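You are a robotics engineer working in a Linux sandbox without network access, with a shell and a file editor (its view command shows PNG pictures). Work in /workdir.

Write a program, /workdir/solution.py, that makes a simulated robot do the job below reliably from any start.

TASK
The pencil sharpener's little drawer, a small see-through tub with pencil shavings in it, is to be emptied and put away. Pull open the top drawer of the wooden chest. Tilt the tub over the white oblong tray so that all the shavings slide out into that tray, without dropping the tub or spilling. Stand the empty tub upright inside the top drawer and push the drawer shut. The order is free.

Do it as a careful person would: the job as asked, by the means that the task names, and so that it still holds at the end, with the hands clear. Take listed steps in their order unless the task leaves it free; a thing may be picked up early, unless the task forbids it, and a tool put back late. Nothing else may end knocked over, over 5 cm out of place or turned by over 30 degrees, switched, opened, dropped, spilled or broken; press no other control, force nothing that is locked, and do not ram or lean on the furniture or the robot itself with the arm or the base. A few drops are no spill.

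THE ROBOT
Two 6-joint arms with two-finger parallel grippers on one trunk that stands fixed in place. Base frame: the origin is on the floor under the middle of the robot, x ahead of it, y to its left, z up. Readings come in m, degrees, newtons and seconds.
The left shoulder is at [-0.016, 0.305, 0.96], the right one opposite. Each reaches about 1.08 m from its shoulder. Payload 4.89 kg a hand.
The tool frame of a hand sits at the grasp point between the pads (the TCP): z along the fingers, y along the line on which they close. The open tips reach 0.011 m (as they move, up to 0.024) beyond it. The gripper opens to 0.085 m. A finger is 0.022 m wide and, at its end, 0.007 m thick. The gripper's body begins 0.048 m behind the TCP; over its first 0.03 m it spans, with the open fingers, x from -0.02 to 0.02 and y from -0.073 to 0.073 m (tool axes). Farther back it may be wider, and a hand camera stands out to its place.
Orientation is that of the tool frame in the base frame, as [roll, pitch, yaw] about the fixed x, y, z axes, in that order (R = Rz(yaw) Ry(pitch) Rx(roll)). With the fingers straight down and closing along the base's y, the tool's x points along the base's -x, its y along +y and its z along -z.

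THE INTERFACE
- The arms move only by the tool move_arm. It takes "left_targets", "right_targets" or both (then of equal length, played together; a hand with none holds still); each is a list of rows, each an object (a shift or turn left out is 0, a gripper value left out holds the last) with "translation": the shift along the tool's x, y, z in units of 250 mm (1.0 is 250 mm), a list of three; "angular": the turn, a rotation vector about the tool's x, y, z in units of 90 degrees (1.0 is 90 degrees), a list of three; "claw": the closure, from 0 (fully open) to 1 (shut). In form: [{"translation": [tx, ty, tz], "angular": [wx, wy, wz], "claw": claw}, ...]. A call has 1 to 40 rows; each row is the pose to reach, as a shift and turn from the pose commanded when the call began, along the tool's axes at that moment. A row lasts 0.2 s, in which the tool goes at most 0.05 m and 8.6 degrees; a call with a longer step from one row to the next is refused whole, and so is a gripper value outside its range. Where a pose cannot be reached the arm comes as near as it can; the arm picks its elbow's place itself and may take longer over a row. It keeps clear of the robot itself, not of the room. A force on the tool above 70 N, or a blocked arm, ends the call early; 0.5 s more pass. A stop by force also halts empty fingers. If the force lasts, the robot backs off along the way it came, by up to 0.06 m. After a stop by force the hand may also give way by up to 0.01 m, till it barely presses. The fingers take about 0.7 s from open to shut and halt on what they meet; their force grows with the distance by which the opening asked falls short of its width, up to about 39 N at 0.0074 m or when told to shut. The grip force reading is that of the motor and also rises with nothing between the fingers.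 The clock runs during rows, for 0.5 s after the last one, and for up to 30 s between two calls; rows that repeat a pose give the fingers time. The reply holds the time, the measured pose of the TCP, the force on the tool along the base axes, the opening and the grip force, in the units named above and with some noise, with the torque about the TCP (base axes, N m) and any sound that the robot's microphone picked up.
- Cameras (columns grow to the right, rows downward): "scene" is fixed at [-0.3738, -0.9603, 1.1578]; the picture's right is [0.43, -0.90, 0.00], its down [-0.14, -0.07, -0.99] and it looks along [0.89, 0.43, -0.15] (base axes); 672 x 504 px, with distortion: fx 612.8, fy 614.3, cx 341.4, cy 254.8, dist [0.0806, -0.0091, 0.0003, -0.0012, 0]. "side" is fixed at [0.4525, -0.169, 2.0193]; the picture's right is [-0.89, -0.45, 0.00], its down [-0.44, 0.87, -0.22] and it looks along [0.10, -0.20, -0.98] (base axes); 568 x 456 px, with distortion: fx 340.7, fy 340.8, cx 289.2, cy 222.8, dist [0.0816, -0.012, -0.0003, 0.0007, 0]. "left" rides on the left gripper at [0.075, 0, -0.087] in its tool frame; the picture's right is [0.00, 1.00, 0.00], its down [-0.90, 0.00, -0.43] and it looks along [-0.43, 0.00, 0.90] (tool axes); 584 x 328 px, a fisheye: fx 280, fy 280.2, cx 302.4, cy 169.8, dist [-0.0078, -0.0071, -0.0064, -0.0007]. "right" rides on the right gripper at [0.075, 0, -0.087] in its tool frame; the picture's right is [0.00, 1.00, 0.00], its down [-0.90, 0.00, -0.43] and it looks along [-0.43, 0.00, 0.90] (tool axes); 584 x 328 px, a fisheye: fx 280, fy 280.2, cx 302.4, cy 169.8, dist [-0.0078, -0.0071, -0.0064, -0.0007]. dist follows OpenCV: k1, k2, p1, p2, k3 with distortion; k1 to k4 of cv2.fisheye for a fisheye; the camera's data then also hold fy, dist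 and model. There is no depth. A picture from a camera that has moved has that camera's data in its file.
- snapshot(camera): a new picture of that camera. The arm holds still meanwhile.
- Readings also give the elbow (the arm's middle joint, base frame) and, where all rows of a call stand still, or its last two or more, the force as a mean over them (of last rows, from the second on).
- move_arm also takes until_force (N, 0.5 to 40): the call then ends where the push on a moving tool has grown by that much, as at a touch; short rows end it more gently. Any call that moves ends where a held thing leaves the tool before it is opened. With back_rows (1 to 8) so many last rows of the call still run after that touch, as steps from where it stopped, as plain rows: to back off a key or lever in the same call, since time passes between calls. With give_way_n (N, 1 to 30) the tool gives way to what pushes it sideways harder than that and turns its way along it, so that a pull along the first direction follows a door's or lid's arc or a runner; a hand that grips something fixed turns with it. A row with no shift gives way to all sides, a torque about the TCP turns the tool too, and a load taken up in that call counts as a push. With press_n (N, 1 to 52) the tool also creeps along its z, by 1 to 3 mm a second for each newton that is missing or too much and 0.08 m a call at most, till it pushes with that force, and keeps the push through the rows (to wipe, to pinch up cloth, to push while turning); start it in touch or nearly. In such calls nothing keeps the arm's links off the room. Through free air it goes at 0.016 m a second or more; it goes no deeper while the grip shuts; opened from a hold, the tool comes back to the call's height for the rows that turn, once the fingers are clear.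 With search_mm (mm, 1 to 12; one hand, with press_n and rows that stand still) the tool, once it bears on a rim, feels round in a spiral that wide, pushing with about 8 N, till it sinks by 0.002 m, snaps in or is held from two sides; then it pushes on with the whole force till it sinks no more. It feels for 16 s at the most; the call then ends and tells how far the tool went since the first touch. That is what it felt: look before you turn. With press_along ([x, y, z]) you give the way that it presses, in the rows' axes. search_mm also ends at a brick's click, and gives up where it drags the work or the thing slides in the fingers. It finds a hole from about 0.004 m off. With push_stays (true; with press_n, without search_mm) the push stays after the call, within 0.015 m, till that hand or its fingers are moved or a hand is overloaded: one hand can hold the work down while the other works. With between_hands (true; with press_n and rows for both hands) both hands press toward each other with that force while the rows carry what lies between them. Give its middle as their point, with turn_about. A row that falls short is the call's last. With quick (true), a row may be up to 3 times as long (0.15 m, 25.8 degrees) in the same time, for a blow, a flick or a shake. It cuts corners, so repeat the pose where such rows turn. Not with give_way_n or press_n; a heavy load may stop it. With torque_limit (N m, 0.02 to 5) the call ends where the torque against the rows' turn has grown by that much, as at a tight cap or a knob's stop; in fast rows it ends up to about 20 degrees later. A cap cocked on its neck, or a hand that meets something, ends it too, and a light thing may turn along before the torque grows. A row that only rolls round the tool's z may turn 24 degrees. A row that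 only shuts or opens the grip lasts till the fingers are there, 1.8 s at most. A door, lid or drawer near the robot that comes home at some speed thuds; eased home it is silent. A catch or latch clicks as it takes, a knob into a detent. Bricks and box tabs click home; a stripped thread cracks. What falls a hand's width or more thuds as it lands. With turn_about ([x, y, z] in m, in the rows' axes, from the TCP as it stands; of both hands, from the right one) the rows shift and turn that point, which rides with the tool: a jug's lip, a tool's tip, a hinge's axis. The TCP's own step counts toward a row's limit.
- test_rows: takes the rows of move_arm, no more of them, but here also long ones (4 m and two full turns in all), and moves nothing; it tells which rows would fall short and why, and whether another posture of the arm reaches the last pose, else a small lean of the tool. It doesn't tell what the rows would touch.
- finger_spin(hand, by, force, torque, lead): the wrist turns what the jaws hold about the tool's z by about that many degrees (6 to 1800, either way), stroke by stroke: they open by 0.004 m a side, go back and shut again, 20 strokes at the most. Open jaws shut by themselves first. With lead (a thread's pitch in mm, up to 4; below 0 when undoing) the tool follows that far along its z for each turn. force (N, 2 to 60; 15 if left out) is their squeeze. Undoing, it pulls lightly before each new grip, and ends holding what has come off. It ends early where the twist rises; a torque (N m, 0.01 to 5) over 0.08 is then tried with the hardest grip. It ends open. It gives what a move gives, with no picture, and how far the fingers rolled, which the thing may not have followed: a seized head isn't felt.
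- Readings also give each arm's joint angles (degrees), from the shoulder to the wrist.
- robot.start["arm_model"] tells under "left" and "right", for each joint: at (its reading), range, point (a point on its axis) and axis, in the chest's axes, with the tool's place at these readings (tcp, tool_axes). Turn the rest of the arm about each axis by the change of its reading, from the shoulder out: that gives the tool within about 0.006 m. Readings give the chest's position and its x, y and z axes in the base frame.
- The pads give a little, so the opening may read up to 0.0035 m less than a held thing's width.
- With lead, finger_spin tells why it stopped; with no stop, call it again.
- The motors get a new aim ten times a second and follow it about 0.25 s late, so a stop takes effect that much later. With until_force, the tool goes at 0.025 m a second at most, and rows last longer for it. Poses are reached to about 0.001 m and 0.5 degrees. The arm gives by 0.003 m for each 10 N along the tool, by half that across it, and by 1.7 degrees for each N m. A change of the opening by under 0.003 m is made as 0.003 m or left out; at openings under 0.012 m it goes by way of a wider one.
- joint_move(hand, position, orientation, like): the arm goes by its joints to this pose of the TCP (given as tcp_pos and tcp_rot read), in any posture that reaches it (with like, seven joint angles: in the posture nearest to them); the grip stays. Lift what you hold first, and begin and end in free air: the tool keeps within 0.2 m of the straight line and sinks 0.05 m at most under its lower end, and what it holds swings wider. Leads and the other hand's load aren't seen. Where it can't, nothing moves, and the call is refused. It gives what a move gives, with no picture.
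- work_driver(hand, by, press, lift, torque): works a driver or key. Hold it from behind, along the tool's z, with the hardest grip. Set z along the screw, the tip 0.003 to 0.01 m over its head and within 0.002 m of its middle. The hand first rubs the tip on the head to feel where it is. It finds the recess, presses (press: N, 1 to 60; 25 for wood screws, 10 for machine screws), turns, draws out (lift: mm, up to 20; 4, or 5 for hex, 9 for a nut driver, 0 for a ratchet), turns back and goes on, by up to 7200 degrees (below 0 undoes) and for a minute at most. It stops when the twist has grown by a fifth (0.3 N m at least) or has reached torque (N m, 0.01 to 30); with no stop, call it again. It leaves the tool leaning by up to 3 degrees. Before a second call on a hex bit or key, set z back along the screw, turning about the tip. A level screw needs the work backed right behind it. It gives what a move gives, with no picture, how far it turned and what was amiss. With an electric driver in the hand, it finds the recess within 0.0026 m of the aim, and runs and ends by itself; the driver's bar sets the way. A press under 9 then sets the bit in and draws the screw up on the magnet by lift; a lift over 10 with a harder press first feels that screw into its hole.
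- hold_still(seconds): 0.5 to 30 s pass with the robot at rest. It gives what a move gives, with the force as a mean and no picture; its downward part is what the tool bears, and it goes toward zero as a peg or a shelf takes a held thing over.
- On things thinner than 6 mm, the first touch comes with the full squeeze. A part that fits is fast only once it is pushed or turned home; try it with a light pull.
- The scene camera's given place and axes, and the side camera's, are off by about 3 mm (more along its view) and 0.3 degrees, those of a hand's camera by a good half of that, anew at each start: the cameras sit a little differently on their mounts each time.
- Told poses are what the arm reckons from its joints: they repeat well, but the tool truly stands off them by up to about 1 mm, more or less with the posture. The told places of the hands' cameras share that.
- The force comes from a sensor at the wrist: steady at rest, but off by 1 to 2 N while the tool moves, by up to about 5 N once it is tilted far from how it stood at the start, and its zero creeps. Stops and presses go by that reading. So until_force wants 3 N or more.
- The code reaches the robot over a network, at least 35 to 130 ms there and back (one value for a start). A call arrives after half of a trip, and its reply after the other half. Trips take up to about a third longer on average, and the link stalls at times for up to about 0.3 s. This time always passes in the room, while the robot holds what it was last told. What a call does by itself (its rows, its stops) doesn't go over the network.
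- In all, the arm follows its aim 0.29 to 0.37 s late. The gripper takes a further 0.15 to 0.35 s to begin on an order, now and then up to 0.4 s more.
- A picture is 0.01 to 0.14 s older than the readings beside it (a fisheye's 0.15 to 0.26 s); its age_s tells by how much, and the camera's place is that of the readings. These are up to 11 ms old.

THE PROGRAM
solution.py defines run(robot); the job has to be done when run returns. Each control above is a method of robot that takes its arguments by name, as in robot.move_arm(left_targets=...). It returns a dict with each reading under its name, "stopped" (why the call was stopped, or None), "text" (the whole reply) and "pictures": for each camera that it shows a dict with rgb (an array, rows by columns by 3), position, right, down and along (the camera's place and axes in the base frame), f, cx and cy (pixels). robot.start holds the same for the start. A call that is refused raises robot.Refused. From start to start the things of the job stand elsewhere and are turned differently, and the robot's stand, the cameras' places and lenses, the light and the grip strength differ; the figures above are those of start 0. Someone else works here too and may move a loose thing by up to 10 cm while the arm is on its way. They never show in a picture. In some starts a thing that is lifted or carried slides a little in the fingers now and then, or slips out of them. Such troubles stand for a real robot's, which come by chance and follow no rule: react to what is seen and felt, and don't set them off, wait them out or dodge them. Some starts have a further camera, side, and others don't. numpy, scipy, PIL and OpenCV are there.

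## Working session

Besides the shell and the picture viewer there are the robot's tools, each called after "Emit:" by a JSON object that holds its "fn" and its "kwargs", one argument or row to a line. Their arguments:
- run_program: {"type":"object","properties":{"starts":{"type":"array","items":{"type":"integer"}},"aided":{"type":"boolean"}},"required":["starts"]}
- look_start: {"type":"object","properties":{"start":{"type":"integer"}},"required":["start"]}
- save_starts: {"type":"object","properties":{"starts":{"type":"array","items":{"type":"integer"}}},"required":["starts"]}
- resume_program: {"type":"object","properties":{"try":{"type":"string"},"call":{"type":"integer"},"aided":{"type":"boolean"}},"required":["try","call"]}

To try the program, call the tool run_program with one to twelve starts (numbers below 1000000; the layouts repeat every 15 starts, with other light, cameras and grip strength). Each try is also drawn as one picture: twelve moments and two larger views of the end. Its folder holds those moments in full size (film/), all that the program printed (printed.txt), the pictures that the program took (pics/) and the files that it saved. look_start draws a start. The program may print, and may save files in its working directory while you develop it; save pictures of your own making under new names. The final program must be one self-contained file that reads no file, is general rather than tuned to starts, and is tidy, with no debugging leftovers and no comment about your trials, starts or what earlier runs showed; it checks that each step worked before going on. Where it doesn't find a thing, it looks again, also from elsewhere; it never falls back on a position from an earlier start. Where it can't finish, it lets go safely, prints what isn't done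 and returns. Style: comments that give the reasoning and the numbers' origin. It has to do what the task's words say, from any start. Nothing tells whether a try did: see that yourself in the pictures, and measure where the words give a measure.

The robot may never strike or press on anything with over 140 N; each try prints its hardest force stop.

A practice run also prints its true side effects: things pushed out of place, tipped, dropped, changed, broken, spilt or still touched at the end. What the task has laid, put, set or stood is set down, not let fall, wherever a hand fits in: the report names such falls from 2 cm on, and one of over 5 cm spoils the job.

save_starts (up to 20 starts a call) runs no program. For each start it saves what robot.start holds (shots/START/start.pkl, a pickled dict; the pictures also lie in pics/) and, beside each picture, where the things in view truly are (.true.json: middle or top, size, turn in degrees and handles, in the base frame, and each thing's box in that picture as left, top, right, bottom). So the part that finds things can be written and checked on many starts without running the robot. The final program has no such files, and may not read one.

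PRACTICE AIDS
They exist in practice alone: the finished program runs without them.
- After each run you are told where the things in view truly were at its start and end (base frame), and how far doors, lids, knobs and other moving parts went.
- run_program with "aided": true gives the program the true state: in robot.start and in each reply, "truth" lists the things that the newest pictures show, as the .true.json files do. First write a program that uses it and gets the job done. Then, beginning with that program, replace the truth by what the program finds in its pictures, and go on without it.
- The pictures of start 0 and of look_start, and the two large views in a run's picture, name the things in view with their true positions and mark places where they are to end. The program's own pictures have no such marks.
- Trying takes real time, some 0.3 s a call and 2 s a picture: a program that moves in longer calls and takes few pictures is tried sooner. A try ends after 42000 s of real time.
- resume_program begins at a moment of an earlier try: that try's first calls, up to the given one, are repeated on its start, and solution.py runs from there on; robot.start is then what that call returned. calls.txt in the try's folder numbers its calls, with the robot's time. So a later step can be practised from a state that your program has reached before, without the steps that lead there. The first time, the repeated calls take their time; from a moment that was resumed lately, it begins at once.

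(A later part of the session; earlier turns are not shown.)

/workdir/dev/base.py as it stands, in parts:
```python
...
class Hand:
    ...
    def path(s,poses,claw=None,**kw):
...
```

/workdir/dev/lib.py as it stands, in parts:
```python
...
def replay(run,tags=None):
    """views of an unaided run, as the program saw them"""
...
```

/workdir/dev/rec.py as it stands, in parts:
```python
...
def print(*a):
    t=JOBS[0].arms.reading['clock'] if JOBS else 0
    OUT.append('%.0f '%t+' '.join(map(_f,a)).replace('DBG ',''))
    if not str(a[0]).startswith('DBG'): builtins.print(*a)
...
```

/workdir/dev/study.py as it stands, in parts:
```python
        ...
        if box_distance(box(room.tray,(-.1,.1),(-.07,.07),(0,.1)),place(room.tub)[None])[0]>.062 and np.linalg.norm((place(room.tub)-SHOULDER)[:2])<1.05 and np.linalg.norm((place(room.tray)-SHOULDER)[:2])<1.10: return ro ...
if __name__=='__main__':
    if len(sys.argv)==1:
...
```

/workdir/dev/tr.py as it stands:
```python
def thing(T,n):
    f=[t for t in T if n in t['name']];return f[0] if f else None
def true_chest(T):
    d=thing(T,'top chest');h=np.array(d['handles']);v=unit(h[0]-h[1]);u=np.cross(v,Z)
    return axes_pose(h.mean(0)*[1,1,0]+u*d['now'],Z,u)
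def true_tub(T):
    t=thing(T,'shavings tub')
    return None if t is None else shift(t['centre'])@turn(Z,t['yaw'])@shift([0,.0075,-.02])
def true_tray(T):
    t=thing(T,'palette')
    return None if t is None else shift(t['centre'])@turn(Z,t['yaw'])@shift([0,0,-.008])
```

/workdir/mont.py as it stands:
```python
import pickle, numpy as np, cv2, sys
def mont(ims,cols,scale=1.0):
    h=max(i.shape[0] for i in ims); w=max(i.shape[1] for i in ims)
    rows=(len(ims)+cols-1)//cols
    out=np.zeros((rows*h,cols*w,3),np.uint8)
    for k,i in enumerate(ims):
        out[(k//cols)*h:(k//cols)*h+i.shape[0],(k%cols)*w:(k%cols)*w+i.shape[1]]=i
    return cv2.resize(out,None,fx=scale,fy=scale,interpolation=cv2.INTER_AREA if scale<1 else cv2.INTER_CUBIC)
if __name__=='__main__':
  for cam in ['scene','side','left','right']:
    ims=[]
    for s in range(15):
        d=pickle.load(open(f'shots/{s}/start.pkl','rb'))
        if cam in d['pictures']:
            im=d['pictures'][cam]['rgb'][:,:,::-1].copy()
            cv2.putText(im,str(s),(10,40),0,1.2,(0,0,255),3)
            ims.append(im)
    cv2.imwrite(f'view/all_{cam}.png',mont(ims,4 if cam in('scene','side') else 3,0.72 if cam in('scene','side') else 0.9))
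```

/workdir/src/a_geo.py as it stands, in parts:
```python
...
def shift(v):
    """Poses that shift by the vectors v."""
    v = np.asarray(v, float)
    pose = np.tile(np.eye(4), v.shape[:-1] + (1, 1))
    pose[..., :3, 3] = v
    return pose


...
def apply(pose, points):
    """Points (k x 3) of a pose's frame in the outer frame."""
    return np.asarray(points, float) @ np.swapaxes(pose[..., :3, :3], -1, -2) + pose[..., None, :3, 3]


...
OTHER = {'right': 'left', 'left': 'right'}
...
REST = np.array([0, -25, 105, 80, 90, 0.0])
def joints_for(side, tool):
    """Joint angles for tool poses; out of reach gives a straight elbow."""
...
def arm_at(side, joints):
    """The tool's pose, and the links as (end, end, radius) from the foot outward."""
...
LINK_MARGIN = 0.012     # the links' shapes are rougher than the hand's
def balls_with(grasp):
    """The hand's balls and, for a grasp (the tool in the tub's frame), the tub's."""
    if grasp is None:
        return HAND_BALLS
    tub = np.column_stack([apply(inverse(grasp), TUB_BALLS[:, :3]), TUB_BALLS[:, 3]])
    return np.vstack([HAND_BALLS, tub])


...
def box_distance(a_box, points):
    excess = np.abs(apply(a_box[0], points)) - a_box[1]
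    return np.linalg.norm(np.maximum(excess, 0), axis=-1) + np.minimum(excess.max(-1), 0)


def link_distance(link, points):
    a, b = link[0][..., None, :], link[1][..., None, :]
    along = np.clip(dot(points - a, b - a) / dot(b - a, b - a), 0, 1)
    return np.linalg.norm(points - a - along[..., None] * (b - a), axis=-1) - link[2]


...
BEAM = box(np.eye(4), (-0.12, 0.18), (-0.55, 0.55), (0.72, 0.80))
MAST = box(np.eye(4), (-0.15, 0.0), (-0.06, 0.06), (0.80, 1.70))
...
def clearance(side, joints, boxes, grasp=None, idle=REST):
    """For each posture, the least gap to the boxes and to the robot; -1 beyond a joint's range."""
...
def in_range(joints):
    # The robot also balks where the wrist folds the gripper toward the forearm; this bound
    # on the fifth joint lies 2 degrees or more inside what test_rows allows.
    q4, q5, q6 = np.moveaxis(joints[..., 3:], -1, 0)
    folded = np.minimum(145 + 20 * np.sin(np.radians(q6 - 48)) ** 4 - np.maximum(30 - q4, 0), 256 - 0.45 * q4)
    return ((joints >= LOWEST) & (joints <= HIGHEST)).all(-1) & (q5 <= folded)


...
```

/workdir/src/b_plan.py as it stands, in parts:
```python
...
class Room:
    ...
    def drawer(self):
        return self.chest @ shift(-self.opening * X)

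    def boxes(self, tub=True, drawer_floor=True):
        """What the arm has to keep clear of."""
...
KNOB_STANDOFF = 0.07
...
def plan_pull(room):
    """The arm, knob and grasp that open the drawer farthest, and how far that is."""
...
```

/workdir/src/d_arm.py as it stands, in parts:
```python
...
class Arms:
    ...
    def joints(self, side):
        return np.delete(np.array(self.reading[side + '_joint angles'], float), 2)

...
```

```bash
cd /workdir && cat src/c_see.py
```

```text
# -------------------------------------------------------------------- seeing
class View:
    """A picture with its camera, and its colours in terms that exposure and colour cast leave alone.

    light is the logarithm of the brightness. warmth (red against blue) and green are differences
    of logarithms, counted from the grey of the walls, which a camera's first picture mostly shows:
    shade does not change them. tint is red less blue, which a white glare does not change.
    """

    def __init__(self, picture, first=None):
        self.place = np.array(picture['position'], float)
        self.axes = np.array([picture[k] for k in ('right', 'down', 'along')], float)
        self.focal = np.array([picture['f'], picture.get('fy', picture['f'])])
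        self.centre = np.array([picture['cx'], picture['cy']])
        self.lens = np.array(picture.get('dist', np.zeros(5)), float)
        self.fisheye = picture.get('model') == 'fisheye'
        self.rgb = np.asarray(picture['rgb'], np.float32)
        smooth = cv2.GaussianBlur(self.rgb, (0, 0), 0.7) + 6        # the 6 calms the grain in the dark
        r, g, b = np.log(smooth).transpose(2, 0, 1)
        self.light, self.warmth, self.green = (r + g + b) / 3, r - b, g - (r + b) / 2
        self.grey = self._commonest_grey() if first is None else first.grey
        self.warmth -= self.grey[0]
        self.green -= self.grey[1]
        cast = float(np.exp(self.grey[0] / 2))
        self.tint = smooth[..., 0] / cast - smooth[..., 2] * cast
        self.free = np.ones(r.shape, np.uint8)      # where the room is in sight

    def _commonest_grey(self):
        # The commonest colour, with a bonus if there is also oak, which is 0.39 warmer.
        bright = self.light > np.percentile(self.light, 95) - 1.1
        counts, values = np.histogram(self.warmth[bright], np.arange(-0.7, 1.1, 0.01))
        shares = ndimage.gaussian_filter1d(counts / counts.sum(), 3)
        warmth = values[np.argmax(shares[:-39] * (shares[39:] + 1e-4) ** 0.3)]
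        return warmth, np.median(self.green[bright & (np.abs(self.warmth - warmth) < 0.05)])

    def pixels(self, points):
        """Where points show, by OpenCV's two lens models."""
        x, y, z = np.moveaxis((points - self.place) @ self.axes.T, -1, 0)
        k = self.lens
        if self.fisheye:
            r = np.hypot(x, y) + 1e-12
            angle = np.arctan2(r, z)
            scale = np.where(angle < 1.3, angle * np.polyval([*k[::-1], 1], angle ** 2), angle) / r
            u, v = x * scale, y * scale
        else:
            x, y = x / np.maximum(z, 0.01), y / np.maximum(z, 0.01)
            r2 = np.minimum(x * x + y * y, 2.5)
            scale = np.polyval([k[4], k[1], k[0], 1], r2) + np.clip(2 * (k[2] * y + k[3] * x), -0.1, 0.1)
            u, v = x * scale + k[3] * r2, y * scale + k[2] * r2
        return self.centre + self.focal * np.stack([u, v], -1)

    def rays(self, pixels):
        matrix = np.array([[self.focal[0], 0, self.centre[0]], [0, self.focal[1], self.centre[1]], [0, 0, 1]])
        undo = cv2.fisheye.undistortPoints if self.fisheye else cv2.undistortPoints
        flat = undo(np.array(pixels, float).reshape(-1, 1, 2), matrix, self.lens).reshape(np.shape(pixels))
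        return unit(flat @ self.axes[:2] + self.axes[2])

    def cover(self, points):
        """A mask of the pixels within the hull of the points."""
        hull = cv2.convexHull(self.pixels(points).round().astype(np.int32))
        return cv2.fillConvexPoly(np.zeros_like(self.free), hull, 1)

    def without(self, pose, points):
        """Leaves out what a thing before the camera hides."""
        self.free[self.cover(apply(pose, points)) > 0] = 0
        return self


class HandView(View):
    """A picture from a hand's camera, whose corners are black and which shows the fingers."""

    def __init__(self, picture, tool, width, first=None):
        super().__init__(picture, first)
        self.tool, self.place = tool, place(tool @ CAMERA)     # so that both share the arm's error
        # The camera sits up to 3 mm off its told place, nearly all the play that the tub has between
        # the jaws. The far edges of the open, black pads show by how much, summed over its pictures.
        offsets = np.linspace(-0.007, 0.007, 57)
        self.pad_edges = np.zeros((2, len(offsets))) if first is None else first.pad_edges
        for edge, s in zip(self.pad_edges, (-1, 1) if width > 0.084 else ()):
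            z, y = np.meshgrid(np.linspace(-0.018, 0.008, 14), s * 0.0425 + offsets, indexing='ij')
            light = sample(self.light, self.pixels(apply(tool, np.stack([0 * y - 0.011, y, z], -1))))
            edge -= s * np.median(ndimage.gaussian_filter1d(light, 2, order=1), 0)
        if self.pad_edges.max(1).min() > 0.1:
            self.place -= offsets[self.pad_edges.argmax(1)].mean() * tool[:3, 1]
        rows, columns = np.indices(self.free.shape)
        self.free[np.hypot(columns - self.centre[0], rows - self.centre[1]) > 1.04 * self.focal[0]] = 0
        for s in (-1, 1):
            self.without(tool, block((-0.013, 0.013), (s * (width / 2 - 0.003), s * 0.053), (-0.03, 0.013)))
            self.without(tool, block((-0.02, 0.018), (s * width / 2, s * 0.074), (-0.06, -0.028))
                         + block((-0.021, 0.021), (s * 0.012, s * 0.044), (-0.07, -0.065)))


def sample(layer, pixels):
    """A picture's values at a 2-D array of pixels; 0 outside it."""
    return cv2.remap(layer, pixels.astype(np.float32), None, cv2.INTER_LINEAR)


def block(xs, ys, zs):
    return list(itertools.product(xs, ys, zs))


def rounded(x, y, radius, z):
    """Points round a level oblong with these half sides and round corners."""
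    return [(sx * (x - radius * (1 - np.cos(a))), sy * (y - radius * (1 - np.sin(a))), z)
            for sx in (-1, 1) for sy in (-1, 1) for a in np.linspace(0, np.pi / 2, 4)]


# Shapes, as lists of convex parts.
TOP_SHAPE = [block((TOP_FRONT, TOP_BACK), (-TOP_HALF, TOP_HALF), (TOP_Z - 0.025, TOP_Z))]
TRAY_SHAPE = [rounded(TRAY_X, TRAY_Y, 0.018, TRAY_HEIGHT) + rounded(TRAY_X - 0.008, TRAY_Y - 0.008, 0.012, 0)]
TUB_SHAPE = [rounded(TUB_X, TUB_Y, 0.004, TUB_HEIGHT) + rounded(TUB_X, TUB_Y, 0.004, 0.001),
             block((-TAB_X, TAB_X), (TAB_END, -TUB_Y), (TAB_Z - 0.005, TAB_Z))]
HELD_TUB = TUB_BALLS[:, :3] * 1.06        # what it hides from the hand's camera
KNOB_SHAPE = [[(x, KNOB_RADIUS * np.cos(a), KNOB_RADIUS * np.sin(a))
               for x in (-0.001, 0.001) for a in np.radians(np.arange(0, 360, 20))]]


def outline(view, shape, pose):
    """Points (in the shape's frame) along its outline in a picture, and the outward directions there."""
    parts = [np.array(part) for part in shape]
    eye = apply(inverse(pose), [view.place])[0]
    along = unit(unit(parts[0] - eye).mean(0))
    across = np.linalg.svd(along[None])[2][1:]

    def flat(points):       # as a lens without distortion shows them, where edges stay straight
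        return (1000 * (points - eye) @ across.T / ((points - eye) @ along)[:, None]).astype(np.float32)

    hulls = [part[cv2.convexHull(flat(part), returnPoints=False).ravel()] for part in parts]
    spacing = np.linalg.norm(hulls[0] - np.roll(hulls[0], 1, 0), axis=1).sum() / 150
    points, normals = [], []
    for hull in hulls:
        ring = np.vstack([hull, hull[:1]])
        knots = np.cumsum(np.r_[0, np.linalg.norm(np.diff(ring, axis=0), axis=1)])
        here, ahead = (np.stack([np.interp(np.arange(0, knots[-1] - spacing / 2, spacing) + d, knots, c)
                                 for c in ring.T], -1) for d in (0, spacing / 4))
        normal = unit(view.pixels(apply(pose, ahead)) - view.pixels(apply(pose, here)))[:, ::-1] * (1, -1)
        inward = view.pixels(apply(pose, 0.99 * here + 0.01 * hull.mean(0))) - view.pixels(apply(pose, here))
        shown = [all(cv2.pointPolygonTest(flat(other), p.tolist(), False) < 0 for other in hulls if other is not hull)
                 for p in flat(here)]
        points.append(here[shown])
        normals.append((-np.sign(dot(normal, inward))[:, None] * normal)[shown])
    return np.vstack(points), np.vstack(normals)


def on_wood(view, step):
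    """The edge of a grey, white or black thing before the oak, whose tint is about 50."""
    return np.maximum(step(view.tint), 0) / 22


def of_wood(view, step):
    return np.maximum(-step(view.warmth), 0) / 0.25


def of_tub(view, step):
    """The smoky tub has a warmth of 0.2, between the oak's and that of all that is grey or white."""
    return np.abs(step(view.warmth)) / 0.1


def on_anything(view, step):
    return np.hypot(step(view.warmth), step(view.light) / 2) / 0.06


def on_grey(view, step):
    return np.maximum(-step(view.warmth), 0) / 0.08


SLIDING = ((X, Y), (Z,))        # the shifts and turns that are open to a thing that stands


def fit(views, shape, pose, reaches, contrast=on_wood, freedom=SLIDING):
    """Move a shape till its outline lies on edges; gives its pose and the share of it that does.

    Each round tries a grid of poses within its reach, on edges blurred to match.
    """
    shifts, turns = freedom
    count = len(shifts) + len(turns)
    middle = np.mean(shape[0], 0)
    radius = np.linalg.norm(shape[0] - middle, axis=1).max()

    def moved(amounts):     # a turn's amount is how far it takes the shape's corner
        move = shift(middle + amounts[:len(shifts)] @ np.array(shifts))
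        for axis, amount in zip(turns, amounts[len(shifts):]):
            move = move @ turn(axis, np.degrees(amount / radius))
        return pose @ move @ shift(-middle)

    trials = np.column_stack(grid(*[np.linspace(-1, 1, 9)] * count))
    taps = np.arange(-32, 33)
    for reach in reaches:
        edges, slopes = [], []
        for view in views:
            points, normals = outline(view, shape, pose)
            pixels = view.pixels(apply(pose, points))
            slope = np.stack([dot(view.pixels(apply(moved(1e-4 * e), points)) - pixels, normals) / 1e-4
                              for e in np.eye(count)])
            # Profiles across the outline: the reach spans 16 taps, and the blur is 3 of them.
            tap = max(reach * view.focal[0] / np.linalg.norm(apply(pose, [middle]) - view.place) / 16, 0.3)
            lines = pixels[:, None] + tap * taps[:, None] * normals[:, None]
            seen = sample(view.free, lines[:, 24:41]).all(1)
            if seen.any():
                def step(layer):
                    return ndimage.gaussian_filter1d(sample(layer, lines[seen]), 3, order=1) * 3 * np.sqrt(2 * np.pi)
                clear = ndimage.minimum_filter1d(sample(view.free, lines[seen]), 9)
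                edges.append(np.tanh(contrast(view, step)) * clear)
                slopes.append(slope[:, seen] / tap)
        if sum(map(len, edges)) < 40:       # of 150 points: too little of it is in sight
            return pose, 0.0
        edges, slopes, best = np.vstack(edges), np.hstack(slopes), np.zeros(count)
        for span in (reach, reach / 4):
            at = 32 + (best + span * trials) @ slopes
            shares = sample(edges, np.stack([at, 0 * at + np.arange(len(edges))], -1)).mean(1)
            best = best + span * trials[shares.argmax()]
        pose = moved(best)
    return pose, float(shares.max())


def best_of(fits):
    return max(fits, key=lambda found: found[1])


def find_chest(views):
    """The chest's rough pose: of all boxes of its size, the one that covers the oak in the pictures.

    Also gives the share of the oak that it accounts for.
    """
    upper, lower, votes = [], [], []
    for view in views:
        pixels = np.stack(np.meshgrid(*[np.arange(4, n, 9) for n in view.free.shape[::-1]]), -1)
        light, warmth, green = (sample(cv2.blur(a, (5, 5)), pixels) for a in (view.light, view.warmth, view.green))
        # Oak has a warmth of 0.4 and a green of 0.025; the desk is redder, the bucket greener.
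        # Bright grey is wall or floor and speaks against. The rest may be in front of the chest.
        oak = (np.abs(warmth - 0.365) < 0.165) & (np.abs(green - 0.026) < 0.034) & (light > np.log(40))
        vote = (oak - 0.7 * ((np.abs(warmth) < 0.13) & (light > np.log(75)))) * sample(view.free, pixels)
        rays = view.rays(pixels)
        used = (vote != 0) & (rays[..., 2] < -0.02)
        # Seen from above, a ray is a line from where it passes the top's height to the floor.
        for ends, z in ((upper, min(TOP_Z, view.place[2])), (lower, 0)):
            ends.append((view.place + rays[used] * ((z - view.place[2]) / rays[used][:, 2:]))[:, :2])
        votes.append(vote[used])
    upper, lower, votes = np.vstack(upper), np.vstack(lower), np.concatenate(votes)
    half = np.array([(TOP_BACK - FACE_X) / 2, FRONT_HALF])

    def best_place(centres, angle, every):
        axes = turn(Z, angle)[:2, :2]
        arm = ((upper - lower)[::every] @ axes / 2).astype(np.float32)
        x, y = (((upper + lower)[::every] @ axes / 2).astype(np.float32).T[:, None]
                - (centres @ axes).astype(np.float32).T[..., None])
        meets = ((np.abs(x) < half[0] + np.abs(arm[:, 0])) & (np.abs(y) < half[1] + np.abs(arm[:, 1]))
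                 & (np.abs(x * arm[:, 1] - y * arm[:, 0]) < np.abs(arm) @ half[::-1]))
        sums = meets @ votes[::every]
        return sums.max(), centres[sums.argmax()], angle

    around = np.column_stack(grid(*[np.linspace(-1, 1, 7)] * 2))
    everywhere = np.column_stack(grid(*[np.arange(-1.5, 1.51, 0.08)] * 2))
    total, centre, angle = max((best_place(everywhere, a, 3) for a in range(0, 180, 12)), key=lambda f: f[0])
    for span in (0.1, 0.06, 0.03, 0.015, 0.008):
        total, centre, angle = max((best_place(centre + span * around, angle + span * a, 1)
                                    for a in np.linspace(-120, 120, 7)), key=lambda f: f[0])
    if turn(Z, angle)[:2, 0] @ centre < 0:      # its drawers face the robot
        angle += 180
    chest = shift(np.r_[centre, 0]) @ turn(Z, angle) @ shift(-(TOP_BACK + FACE_X) / 2 * X)
    return chest, total / max((votes > 0).sum(), 300)


CELL = 0.003        # the side of a map's cell


def level_map(frame, xs, ys, z):
    """The points of a map's cells over a level oblong."""
    x, y = np.meshgrid(np.arange(*xs, CELL), np.arange(*ys, CELL), indexing='ij')
    return apply(frame, np.stack([x, y, 0 * x + z], -1))


def disc(radius):
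    size = 2 * round(radius / CELL) + 1
    return cv2.getStructuringElement(cv2.MORPH_ELLIPSE, (size, size))


def patches(mask, radius):
    """The mask's connected parts into which a disc of that radius fits, the largest first."""
    labels, count = ndimage.label(cv2.morphologyEx(mask.astype(np.uint8), cv2.MORPH_OPEN, disc(radius), borderValue=0))
    return sorted((labels == k + 1 for k in range(count)), key=lambda patch: -patch.sum())


def box_round(points, margin, zs):
    (x, y), sides, angle = cv2.minAreaRect(points[:, :2].astype(np.float32))
    return box(shift([x, y, 0]) @ turn(Z, angle), *[(-s / 2 - margin, s / 2 + margin) for s in sides], zs)


class TopMap:
    """What the hand's pictures show on the chest's top."""

    def __init__(self, views, chest):
        self.views, self.chest = views, chest
        self.points = level_map(chest, (TOP_FRONT + 0.006, TOP_BACK - 0.005), (0.006 - TOP_HALF, TOP_HALF - 0.005), TOP_Z)
        self.pixels = [view.pixels(self.points) for view in views]
        self.seen, self.bare, self.light = [], [], []
        for view, pixels in zip(views, self.pixels):
            seen = sample(view.free, pixels) > 0
            light, warmth, tint = (cv2.blur(sample(a, pixels), (3, 3)) for a in (view.light, view.warmth, view.tint))
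            oak = seen & (warmth > 0.28)
            if oak.sum() < 100:
                raise Trouble("the chest's top is not where it was expected")
            light -= np.median(light[oak])
            # In shade oak keeps its warmth, under glare its tint. The tub halves both.
            colour = np.maximum(warmth / np.median(warmth[oak]), tint / np.median(tint[oak]))
            self.seen.append(seen)
            self.bare.append(seen & (colour > 0.72) & (light > -0.7))
            self.light.append(np.where(seen, light, -np.inf))
        self.taken = np.any(self.seen, 0) & ~np.any(self.bare, 0)
        self.light = np.max(self.light, 0)

    def behind(self, shape, pose):
        """The cells that a thing hides in any of the pictures, and 0.01 m round them."""
        corners = apply(pose, np.vstack(shape))
        hidden = np.max([sample(view.cover(corners), pixels) for view, pixels in zip(self.views, self.pixels)], 0)
        return cv2.dilate(hidden, disc(0.01)) > 0

    def unseen(self):
        """The middle of the largest part that no picture shows, if a tub would fit there."""
        parts = patches(~np.any(self.seen, 0), 0.025)
        return self.points[parts[0]].mean(0) if parts else None

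    def _best_cover(self, votes, foot):
        means = cv2.filter2D(votes.astype(np.float32), -1, foot / foot.sum(), borderType=cv2.BORDER_CONSTANT)
        return self.points[np.unravel_index(means.argmax(), means.shape)], means.max()

    def tray(self):
        # Pale cells speak for the tray and others against it; those out of sight count half.
        votes = np.where(np.any(self.seen, 0), self.taken & (self.light > -0.6), 0.5)
        found = []
        for angle in range(0, 180, 12):
            cells = level_map(turn(Z, heading(self.chest) - angle), (-0.12, 0.121), (-0.12, 0.121), 0)
            spot, mean = self._best_cover(votes, (np.abs(cells) <= (TRAY_X, TRAY_Y, 1)).all(-1))
            found.append((shift(spot) @ turn(Z, angle), mean))
        found.sort(key=lambda f: -f[1])
        return best_of(fit(self.views, TRAY_SHAPE, pose, (0.025, 0.012, 0.004)) for pose, _ in found[:3])

    def tub(self, tray):
        # Tries the three places where grey cells best fill a disc of the tub's size.
        votes = self.taken & (self.light > -0.6) & ~self.behind(TRAY_SHAPE, tray)
        found = [(None, 0.0)]
        for _ in range(3):
            spot, mean = self._best_cover(votes, disc(0.04))
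            if mean > 0.3:
                found += [fit(self.views, TUB_SHAPE, shift(spot) @ turn(Z, angle), (0.025, 0.012, 0.004))
                          for angle in range(0, 360, 30)]
            votes &= np.linalg.norm(self.points - spot, axis=-1) > 0.05
        return best_of(found)

    def clutter(self, tray, tub):
        """Boxes round all else: as high as the letter tray, whose walls flare out a little."""
        mask = self.taken & (self.light < 0.15)      # what is brighter than that is glare
        mask &= ~self.behind(TRAY_SHAPE, tray) & ~self.behind(TUB_SHAPE, tub)
        return [box_round(self.points[patch], 0.008, (TOP_Z, TOP_Z + 0.07)) for patch in patches(mask, 0.015)]



def drawer_contents(view, room):
    """Boxes round what lies on the open drawer's grey floor, and round what the picture leaves out."""
    drawer = room.drawer()
    cells = level_map(np.eye(4), (INSIDE_X, room.opening + TOP_FRONT), (-INSIDE_HALF, INSIDE_HALF), DRAWER_FLOOR)
    points, toward = apply(drawer, cells), apply(inverse(drawer), [view.place]) - cells
    pixels = view.pixels(points)
    shown = sample(view.free, pixels) > 0
    # The oak of the drawer's front and of the top hides a strip of the floor.
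    over_front, under_top = (cells[..., 0] + toward[..., 0] / toward[..., 2] * (z - DRAWER_FLOOR) for z in (FRONT_TOP, TOP_Z))
    seen = shown & (over_front > INSIDE_X) & (under_top < room.opening + TOP_FRONT - 0.015)
    light, warmth, green = (a - np.median(a[seen]) for a in (sample(b, pixels) for b in (view.light, view.warmth, view.green)))
    taken = seen & ((np.hypot(warmth, 2 * green) > 0.25) | (light < -1))
    # The margin takes in a coloured thing's pale parts.
    return ([box_round(points[patch], 0.02, (DRAWER_FLOOR, DRAWER_FLOOR + 0.03)) for patch in patches(taken, 0.003)]
            + [box_round(points[patch], 0, (DRAWER_FLOOR, DRAWER_FLOOR + 0.03)) for patch in patches(~shown, 0.02)])


def speckled(view, tub):
    """The share of the tub's inside that is speckled: shavings are, glints and edges behind it are lines."""
    fine = cv2.GaussianBlur(view.light, (0, 0), 0.8) - cv2.GaussianBlur(view.light, (0, 0), 2.5)
    dy, dx = np.gradient(fine)
    xx, xy, yy = (cv2.GaussianBlur(a, (0, 0), 3) for a in (dx * dx, dx * dy, dy * dy))
    # The lesser eigenvalue of the structure tensor is high only where the light varies every way.
    rough = np.sqrt(np.maximum((xx + yy) / 2 - np.hypot((xx - yy) / 2, xy), 0))
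    # Shavings give 0.015 and more, the camera's grain 0.005 at most.
    patchy = cv2.morphologyEx((rough > 0.009).astype(np.uint8), cv2.MORPH_OPEN, np.ones((21, 21), np.uint8))
    return patchy[view.cover(apply(tub, rounded(TUB_X - 0.004, TUB_Y - 0.004, 0.004, TUB_HEIGHT))) > 0].mean()


def seen_grasp(view, grasp):
    """The grasp as the hand's camera shows it. Between the pads the tub can slide and swivel."""
    view = copy.copy(view)
    view.free = np.ones_like(view.free)         # the rim is in front of the fingers
    x, y, z = grasp[:3, :3].T
    loose, tight = ((x, z), (y,)), ((y,), (x, z))
    found = []
    for swivel, reach in itertools.product((0, -8, 8, -20, 20), (0.004, 0.015)):
        tub = view.tool @ turn(Y, swivel) @ inverse(grasp)
        for freedom, reaches in ((loose, (reach, 0.004)), (tight, (0.003,)), (loose, (0.003,))):
            tub, share = fit([view], TUB_SHAPE, tub, reaches, on_anything, freedom)
        # Of two poses that fit about as well, the less changed one is the likelier.
        far, angle = apart(tub @ grasp, view.tool)
        found.append((inverse(tub) @ view.tool, share - 4 * far - 0.003 * angle))
    return best_of(found)
```

```bash
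cd /workdir && cat dev/lib.py dev/rec.py dev/v.py src/build.sh; ls runs | tail -20; for s in 111 117 118 121; do echo == $s; cat runs/024_start$s/out.txt; done
```

```text
import sys,time,pickle,json,glob
sys.path.insert(0,'/workdir')
from mont import mont
for f in('a_geo','b_plan','c_see'): exec(compile(open(f'/workdir/src/{f}.py').read(),f'/workdir/src/{f}.py','exec'))
exec(open('/workdir/dev/tr.py').read())
np.set_printoptions(precision=3,suppress=True,linewidth=200)
def shot(s):
    d=pickle.load(open(f'/workdir/shots/{s}/start.pkl','rb'));T={}
    for f in glob.glob(f'/workdir/shots/{s}/pics/*.true.json'):
        for t in json.load(open(f))['things']: T[t['name']]=t
    d['truth']=list(T.values());return d
def save(im,n='a'): cv2.imwrite(f'/workdir/view/{n}.png',im)
def bgr(v,k=1): return cv2.resize(np.clip(v.rgb[:,:,::-1],0,255).astype(np.uint8),None,fx=k,fy=k,interpolation=cv2.INTER_CUBIC)
def gray(a,lo,hi): return cv2.cvtColor(np.clip((np.nan_to_num(a)-lo)/(hi-lo)*255,0,255).astype(np.uint8),cv2.COLOR_GRAY2BGR)
def label(im,t): cv2.putText(im,str(t),(5,18),0,.55,(0,0,255),2);return im
def tool_of(r,side):
    pose = shift(r[side + '_tcp_pos']);pose[:3, :3] = Rotation.from_euler('xyz', r[side + '_tcp_rot'], degrees=True).as_matrix();return pose
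def log(run): return pickle.load(open(f'/workdir/runs/{run}/log.pkl','rb'))
RUNS=[f'005_start{s}' for s in[1,2,3,5,6,7,8,9,10,11,12,14]]+[f'004_start{s}' for s in(0,2,4)]
def mkview(c,p,first=None,r=None):
    if c not in MIRROR: return View(p,first)
    if r is None: return HandView(p,axes_pose(p['position'],np.array(p['along']),np.array(p['right']))@inverse(CAMERA),0.0839,first)
    return HandView(p,tool_of(r,c),r[c+'_width'],first)
_F={}
def firsts(run):
    s=int(run.split('start')[1])
    if s not in _F:
        if s<80: _F[s]={c:mkview(c,p) for c,p in shot(s)['pictures'].items()}
        else: _F[s]={f.split('_')[-1][:-4]:mkview(f.split('_')[-1][:-4],loadpic(f)) for f in glob.glob(f'/workdir/runs/*_start{s}/pics/000_*.png')}
    return _F[s]
def loadpic(f):
    p=json.load(open(f[:-4]+'.json'));p['rgb']=cv2.imread(f)[:,:,::-1];return p
def rview(run,c,p,r=None): return mkview(c,p,firsts(run)[c],r)
def err(true,est):
    d=inverse(true)@est;return np.r_[place(d)*1000,heading(d)].round(1)
def draw(im,v,shape,pose,k=1,col=(0,255,0)):
    P,N=outline(v,shape,pose)
    for p in v.pixels(apply(pose,P)): cv2.circle(im,tuple(((p+.5)*k-.5).round().astype(int).tolist()),0 if k<2 else 1,col,-1)
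    return im
def views(run,tags=None,cams=('left','right')):
    _F.pop(int(run.split('start')[1]),None)
    for t,c,p,r in log(run):
        if c in cams:
            v=rview(run,c,p,r if c in MIRROR else None)
            if tags is None or t in tags: yield t,c,v,r
def replay(run,tags=None):
    """views of an unaided run, as the program saw them"""
    F={}
    for t,c,p,r in log(run):
        v=mkview(c,p,F.get(c),r if c in MIRROR else None);F.setdefault(c,v)
        if r['room']: 
            room=Room(r['room']['chest']);vars(room).update(r['room']);r['room']=room
        if tags is None or t in tags: yield t,c,v,r


# ---- DEV RECORDER
import pickle, time, traceback, builtins
LOG=[];OUT=[];_run=run;JOBS=[]
def _f(a):
    if isinstance(a,(float,np.floating)): return '%.3f'%a if abs(a)>.02 else '%.4f'%a
    if isinstance(a,(tuple,list,np.ndarray)) and np.ndim(a)==1: return '('+' '.join(map(_f,a))+')'
    return str(a)
def print(*a):
    t=JOBS[0].arms.reading['clock'] if JOBS else 0
    OUT.append('%.0f '%t+' '.join(map(_f,a)).replace('DBG ',''))
    if not str(a[0]).startswith('DBG'): builtins.print(*a)
_look=Job.look
def look(self,camera,picture=None):
    if not JOBS: JOBS.append(self)
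    picture=picture or self.arms.picture(camera)
    st=[f.name for f in traceback.extract_stack()[:-1] if f.name not in('look_at','<listcomp>')]
    room=getattr(self,'room',None)
    LOG.append((st[-1],camera,dict(picture),{**{k:v for k,v in self.arms.reading.items() if k not in('pictures','arm_model')},'room':dict(vars(room)) if room else None,'grasp':getattr(self,'grasp',None),'sighted':getattr(self,'sighted',None)}))
    return _look(self,camera,picture)
Job.look=look
_send=Arms.send
def send(self,side,rows,**o):
    s=_send(self,side,rows,**o)
    x=[l[:200] for l in self.reading['text'].split('\n') if not l.startswith(('left_','right_','chest','clock')) and 'joints allow' not in l and 'as much as was asked' not in l]
    if x: print('DBG REPLY',side,self.width(side),str(x))
    return s
Arms.send=send
def run(robot):
    try: _run(robot)
    except Exception: print(traceback.format_exc())
    finally: pickle.dump(LOG,open('log.pkl','wb'));open('out.txt','w').write('\n'.join(OUT)+'\n')
import sys;sys.path.insert(0,'/workdir/dev')
from lib import *
# v.py run t0 t1 cols scale
ims=[]
for t,c,v,r in replay(sys.argv[1]):
    if float(sys.argv[2])<=r['clock']<=float(sys.argv[3]):
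        im=bgr(v);room=r['room']
        if r['grasp'] is not None and r['sighted'] is not None and c in MIRROR: draw(im,v,TUB_SHAPE,v.tool@inverse(r['sighted']))
        elif room and room.tub is not None: draw(im,v,TUB_SHAPE,room.tub)
        if room and room.tray is not None: draw(im,v,TRAY_SHAPE,room.tray,1,(255,0,0))
        ims.append(label(im,'%.0f %s'%(r['clock'],t)))
save(mont(ims,int(sys.argv[4]),float(sys.argv[5])))
#!/bin/sh
# build.sh dev | final
cd /workdir
if [ "$1" = final ]; then cat src/a_geo.py src/b_plan.py src/c_see.py src/d_arm.py src/e_job.py | grep -v "print('DBG" > solution.py
else cat src/a_geo.py src/b_plan.py src/c_see.py src/d_arm.py src/e_job.py dev/rec.py > solution.py; fi
python3 -c "import solution"
016_start12
017_start12
021_start105
021_start106
021_start107
021_start108
022_start106
023_start106
024_start109
024_start110
024_start111
024_start112
024_start113
024_start114
024_start115
024_start116
024_start117
024_start118
024_start119
024_start121
== 111
12 top 0.455 (0.0132 0.157)
12 survey 0.796 0.590 (1.115 0.452 0.840)
22 knob 0.550 -0.0029 0.0002
29 knob grip 0.034 (-1.700 1.500 0.500)
39 opening felt 0.300 seen 0.300 0.539
44 pick 0.244 right 90.000 126.000
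60 near 0.608 0.0005 0.352
65 at None 0.843 (0.0001 0.0000)
68 grip 0.076 25.800
70 pour 0.246 140.000
74 held 0.961 0.0008 0.370 0.076
74 tray 0.899 (0.0005 0.125)
78 held 0.945 0.0011 0.495 0.076
88 held 0.979 0.0012 0.631 0.076
88 left 0.0006
98 held 0.955 0.0017 1.290 0.076
104 touch True 0.0004
109 stands 0.592 (0.0019 0.0000)
109 Stopped: found no free way for the right arm
== 117
11 top 0.459 (0.0123 0.094)
11 survey 0.699 0.527 (1.055 0.434 0.840)
19 knob 0.513 0.0035 -0.0009
25 knob grip 0.034 (1.600 4.500 0.0000)
36 opening felt 0.300 seen 0.300 0.503
41 pick 0.167 right -90.000 126.000
49 near 0.613 0.0008 0.141
54 at None 0.675 (0.0015 1.478)
57 grip 0.076 31.300
60 pour 0.168 140.000
63 held 0.950 0.0018 1.555 0.076
63 tray 0.664 (0.0064 1.874)
67 held 0.948 0.0017 0.800 0.076
80 held 0.958 0.0022 1.538 0.076
80 left 0.0000
91 held 0.952 0.0015 1.797 0.076
96 touch True -0.0001
102 stands 0.490 (0.0017 0.0000)
102 Stopped: found no free way for the right arm
== 118
11 top 0.503 (0.0090 0.392)
11 survey 0.746 0.535 (1.051 0.443 0.840)
22 knob 0.487 -0.0020 -0.0004
29 knob grip 0.034 (-0.300 -0.900 -1.600)
40 opening felt 0.289 seen 0.289 0.554
45 pick 0.326 left 90.000 126.000
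52 near 0.520 0.0029 0.0000
57 at None 0.740 (0.0015 0.422)
60 grip 0.076 27.400
62 pour 0.325 140.000
67 held 0.962 0.0005 0.947 0.076
67 tray 0.802 (0.0063 0.0000)
71 held 0.907 0.0032 5.816 0.076
82 held 0.971 0.0015 2.955 0.076
82 left 0.0013
88 Stopped: found no way to put the tub back
== 121
11 top 0.496 (0.0084 0.141)
11 survey 0.724 0.564 None
22 knob 0.609 0.0018 -0.0017
29 knob grip 0.034 (-2.900 4.500 -0.300)
40 opening felt 0.296 seen 0.296 0.605
44 pick 0.026 right -90.000 126.000
61 near 0.572 0.0030 0.774
67 at None 0.789 (0.0004 0.634)
69 grip 0.076 28.700
71 pour 0.023 140.000
76 held 0.962 0.0007 0.678 0.076
76 tray 0.779 (0.0040 0.250)
80 held 0.933 0.0010 1.523 0.076
91 held 0.981 0.0007 0.256 0.076
91 left 0.0000
101 held 0.963 0.0008 0.430 0.076
107 touch True 0.0000
113 stands 0.556 (0.0030 0.422)
113 Stopped: found no free way for the right arm
```

```bash
cd /workdir && cat > /tmp/t1.py <<'E'
import sys;sys.path.insert(0,'/workdir/dev')
from lib import *
for s in (111,117,121):
    L=list(replay(f'024_start{s}'))
    t,c,v,r=L[-1];room=r['room'];room.tub=None
    j=lambda side:np.delete(np.array(r[side+'_joint angles'],float),2)
    print(s,t,c,j('right'),j('left'),in_range(j('right')))
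    print(' pull',plan_pull(room)[:2])
    B=room.boxes()
    print(' clear',clearance('right',j('right'),B,idle=j('left')),clearance('right',j('right'),[],idle=j('left')),[round(float(clearance('right',j('right'),[b])),3) for b in B])
    side,y,grasp,_=plan_pull(room)
    goal=joints_for(side,room.drawer()@grasp@shift(-KNOB_STANDOFF*Z))
    print(' goal',side,goal,clearance(side,goal,B),clearance(side,goal,[]))
E
python3 /tmp/t1.py; cat runs/024_start118/calls.txt | tail -12; ls runs/024_start118 runs/024_start118/film
```

```text
111 stow right [ 55.6  63.1  42.8 111.9 143.8 -97.6] [  0.4 -24.5 104.4  79.5  90.3  16.1] True
 pull ('left', -0.201)
 clear 0.006319877713486011 0.006319877713486011 [0.005, 0.005, 0.005, 0.005, 0.005, 0.005, 0.005, 0.005, 0.005, 0.005, 0.005, 0.005, 0.005, 0.005, 0.005, 0.005, 0.005, 0.005]
 goal left [ 57.672  32.099 115.596 166.246 116.552  53.102] 0.011572049929652429 0.011572049929652429
117 stow right [ 51.5  51.6  61.8 105.1 143.6 -79.6] [ -0.1 -24.9 104.9  79.8  90.    3. ] True
 pull ('right', -0.201)
 clear -0.0021307156942759024 -0.0021307156942759024 [-0.002, -0.002, -0.002, -0.002, -0.002, -0.002, -0.002, -0.002, -0.002, -0.002, -0.002, -0.002, -0.002, -0.002, -0.002, -0.002, -0.002, -0.002]
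 goal right [ 56.702  22.552 132.883 154.979 129.77   49.367] 0.0019857219608359865 0.0019857219608359865
121 stow right [  53.2   67.2   35.8  112.6  143.4 -102.2] [  0.1 -25.2 105.3  80.4  90.1  14.5] True
 pull ('left', -0.201)
 clear 0.020479692769568836 0.020479692769568836 [0.021, 0.021, 0.021, 0.021, 0.021, 0.021, 0.021, 0.021, 0.021, 0.021, 0.021, 0.021, 0.021, 0.021, 0.021, 0.021, 0.021, 0.021]
 goal left [ 56.032  37.846 113.368 176.252 122.275  48.822] 0.008989002780268197 0.008989002780268197
23 57.3 s snapshot
24 59.8 s move_arm
25 59.9 s snapshot
26 62.4 s move_arm
27 66.7 s move_arm
28 66.7 s snapshot
29 71.0 s move_arm
30 71.1 s snapshot
31 79.7 s move_arm
32 81.8 s hold_still
33 81.9 s snapshot
34 87.7 s move_arm
runs/024_start118:
calls.txt
film
film.png
log.pkl
out.txt
pics
printed.txt
solution.py

runs/024_start118/film:
00_0s.png
01_8s.png
02_18s.png
03_31s.png
04_37s.png
05_45s.png
06_52s.png
07_57s.png
08_62s.png
09_80s.png
10_88s.png
11_88s.png
```

```bash
cd /workdir && cat > /tmp/t1.py <<'E'
import sys;sys.path.insert(0,'/workdir/dev')
from lib import *
def parts(side, joints, boxes, grasp=None, idle=REST):
    tool, links = arm_at(side, joints)
    balls = balls_with(grasp)
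    points, radii = [apply(tool, balls[:, :3])], list(balls[:, 3])
    for (a, b, radius), count in zip(links[-2:0:-1], (3, 2, 8, 2, 7)):
        points.append(a[..., None, :] + np.linspace(0, 1, count)[:, None] * (b - a)[..., None, :])
        radii += [radius + LINK_MARGIN] * count
    points, radii = np.concatenate(points, -2), np.array(radii)
    o={}
    def put(n,d): o[n]=(round(float(d.min()),3),int(d.argmin())-len(balls))
    for i,b in enumerate(boxes): put('box%d'%i,box_distance(b, points) - radii)
    put('beam',box_distance(BEAM, points) - radii-.02);put('mast',box_distance(MAST, points) - radii-.02)
    for i,link in enumerate(arm_at(OTHER[side], idle)[1]): put('oth%d'%i,link_distance(link, points) - radii-.02)
    for k, count in ((0, len(balls) + 5), (1, len(balls) + 5), (3, len(balls))):
        put('own%d'%k,(link_distance(links[k], points[..., :count, :]) - radii[:count])-(0 if k==3 else .02))
    return sorted(o.items(),key=lambda kv:kv[1])[:4]
if __name__=='__main__':
  for s in (111,117,121):
    L=list(replay(f'024_start{s}'))
    t,c,v,r=L[-1];room=r['room'];room.tub=None
    j=lambda side:np.delete(np.array(r[side+'_joint angles'],float),2)
    B=room.boxes()
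    side,y,grasp,_=plan_pull(room)
    goal=joints_for(side,room.drawer()@grasp@shift(-KNOB_STANDOFF*Z)) if side=='right' else np.r_[REST[:5],j('right')[5]]
    print(s)
    for q in np.linspace(j('right'),goal,12): print(q.round(),in_range(q),parts('right',q,B,idle=j('left')))
E
python3 /tmp/t1.py; cp /tmp/t1.py dev/parts.py
```

```text
111
[ 56.  63.  43. 112. 144. -98.] True [('oth6', (0.006, 1)), ('mast', (0.011, 19)), ('own3', (0.035, -9)), ('beam', (0.063, 15))]
[ 51.  55.  48. 109. 139. -98.] True [('oth6', (-0.04, 1)), ('mast', (0.033, 19)), ('own3', (0.04, -2)), ('beam', (0.063, 15))]
[ 45.  47.  54. 106. 134. -98.] True [('oth6', (-0.027, 1)), ('own3', (0.044, -2)), ('mast', (0.053, 19)), ('beam', (0.063, 15))]
[ 40.  39.  60. 103. 129. -98.] True [('oth6', (0.028, 1)), ('own3', (0.05, -2)), ('beam', (0.063, 15)), ('mast', (0.071, 19))]
[ 35.  31.  65. 100. 124. -98.] True [('own3', (0.056, -2)), ('beam', (0.063, 15)), ('mast', (0.087, 19)), ('oth6', (0.088, 1))]
[ 30.  23.  71.  97. 119. -98.] True [('beam', (0.063, 15)), ('own3', (0.064, -2)), ('mast', (0.099, 20)), ('oth6', (0.143, 2))]
[ 25.  15.  77.  94. 114. -98.] True [('beam', (0.063, 15)), ('own3', (0.072, -4)), ('mast', (0.109, 20)), ('oth6', (0.195, 2))]
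[ 20.   7.  82.  92. 110. -98.] True [('beam', (0.063, 15)), ('own3', (0.075, -4)), ('mast', (0.117, 13)), ('own1', (0.232, 0))]
[ 15.  -1.  88.  89. 105. -98.] True [('beam', (0.063, 15)), ('own3', (0.078, -4)), ('mast', (0.124, 15)), ('own1', (0.232, 0))]
[ 10.  -9.  94.  86. 100. -98.] True [('beam', (0.063, 15)), ('own3', (0.08, -4)), ('mast', (0.123, 15)), ('own1', (0.231, 0))]
[  5. -17.  99.  83.  95. -98.] True [('beam', (0.063, 15)), ('own3', (0.083, -4)), ('mast', (0.122, 16)), ('own1', (0.228, 0))]
[  0. -25. 105.  80.  90. -98.] True [('beam', (0.063, 15)), ('own3', (0.086, -4)), ('mast', (0.118, 13)), ('own1', (0.22, 0))]
117
[ 52.  52.  62. 105. 144. -80.] True [('oth6', (-0.002, 1)), ('own3', (0.013, -2)), ('mast', (0.031, 19)), ('beam', (0.063, 15))]
[ 52.  49.  68. 110. 142. -68.] True [('own3', (0.001, -2)), ('oth6', (0.006, 2)), ('mast', (0.029, 20)), ('beam', (0.063, 15))]
[ 52.  46.  75. 114. 141. -56.] True [('own3', (-0.005, -2)), ('oth6', (0.009, 2)), ('mast', (0.025, 20)), ('beam', (0.063, 15))]
[ 53.  44.  81. 119. 140. -44.] True [('own3', (-0.004, -2)), ('oth6', (0.017, 2)), ('mast', (0.023, 20)), ('beam', (0.063, 15))]
[ 53.  41.  88. 123. 139. -33.] True [('own3', (-0.001, -3)), ('mast', (0.023, 20)), ('oth6', (0.03, 2)), ('box9', (0.044, -10))]
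[ 54.  38.  94. 128. 137. -21.] True [('own3', (0.008, -3)), ('mast', (0.019, 13)), ('box9', (0.021, -10)), ('box10', (0.04, -10))]
[ 54.  36. 101. 132. 136.  -9.] True [('box9', (0.006, -10)), ('mast', (0.017, 13)), ('box10', (0.02, -14)), ('own3', (0.022, -3))]
[ 55.  33. 107. 137. 135.   2.] True [('box9', (-0.006, -14)), ('box10', (0.007, -18)), ('mast', (0.018, 13)), ('own3', (0.038, -3))]
[ 55.  30. 113. 141. 134.  14.] True [('box9', (-0.012, -18)), ('box10', (0.0, -14)), ('mast', (0.022, 13)), ('own3', (0.052, -5))]
[ 56.  28. 120. 146. 132.  26.] True [('box9', (0.009, -18)), ('box10', (0.009, -18)), ('mast', (0.029, 13)), ('own3', (0.05, -11))]
[ 56.  25. 126. 150. 131.  38.] True [('beam', (0.024, -2)), ('box9', (0.029, -18)), ('box10', (0.029, -18)), ('mast', (0.038, 13))]
[ 57.  23. 133. 155. 130.  49.] True [('beam', (0.002, -2)), ('mast', (0.042, 0)), ('box9', (0.049, -18)), ('box10', (0.049, -18))]
121
[  53.   67.   36.  113.  143. -102.] True [('oth6', (0.02, 1)), ('mast', (0.022, 19)), ('own3', (0.033, -9)), ('beam', (0.063, 15))]
[  48.   59.   42.  110.  139. -102.] True [('oth6', (-0.013, 1)), ('mast', (0.043, 19)), ('own3', (0.044, -9)), ('beam', (0.063, 15))]
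[  44.   50.   48.  107.  134. -102.] True [('oth6', (0.004, 1)), ('own3', (0.05, -2)), ('mast', (0.061, 19)), ('beam', (0.063, 15))]
[  39.   42.   55.  104.  129. -102.] True [('oth6', (0.054, 1)), ('own3', (0.056, -2)), ('beam', (0.063, 15)), ('mast', (0.077, 19))]
[  34.   34.   61.  101.  124. -102.] True [('own3', (0.062, -5)), ('beam', (0.063, 15)), ('mast', (0.09, 19)), ('oth6', (0.108, 1))]
[  29.   25.   67.   98.  119. -102.] True [('beam', (0.063, 15)), ('own3', (0.067, -5)), ('mast', (0.102, 19)), ('oth6', (0.161, 1))]
[  24.   17.   74.   95.  114. -102.] True [('beam', (0.063, 15)), ('own3', (0.072, -4)), ('mast', (0.111, 20)), ('oth6', (0.211, 2))]
[  19.    9.   80.   92.  109. -102.] True [('beam', (0.063, 15)), ('own3', (0.075, -4)), ('mast', (0.118, 13)), ('own1', (0.232, 0))]
[  15.    0.   86.   89.  105. -102.] True [('beam', (0.063, 15)), ('own3', (0.078, -4)), ('mast', (0.124, 13)), ('own1', (0.232, 0))]
[  10.   -8.   92.   86.  100. -102.] True [('beam', (0.063, 15)), ('own3', (0.081, -4)), ('mast', (0.123, 15)), ('own1', (0.232, 0))]
[   5.  -17.   99.   83.   95. -102.] True [('beam', (0.063, 15)), ('own3', (0.083, -4)), ('mast', (0.122, 16)), ('own1', (0.228, 0))]
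[   0.  -25.  105.   80.   90. -102.] True [('beam', (0.063, 15)), ('own3', (0.086, -4)), ('mast', (0.118, 13)), ('own1', (0.22, 0))]
```

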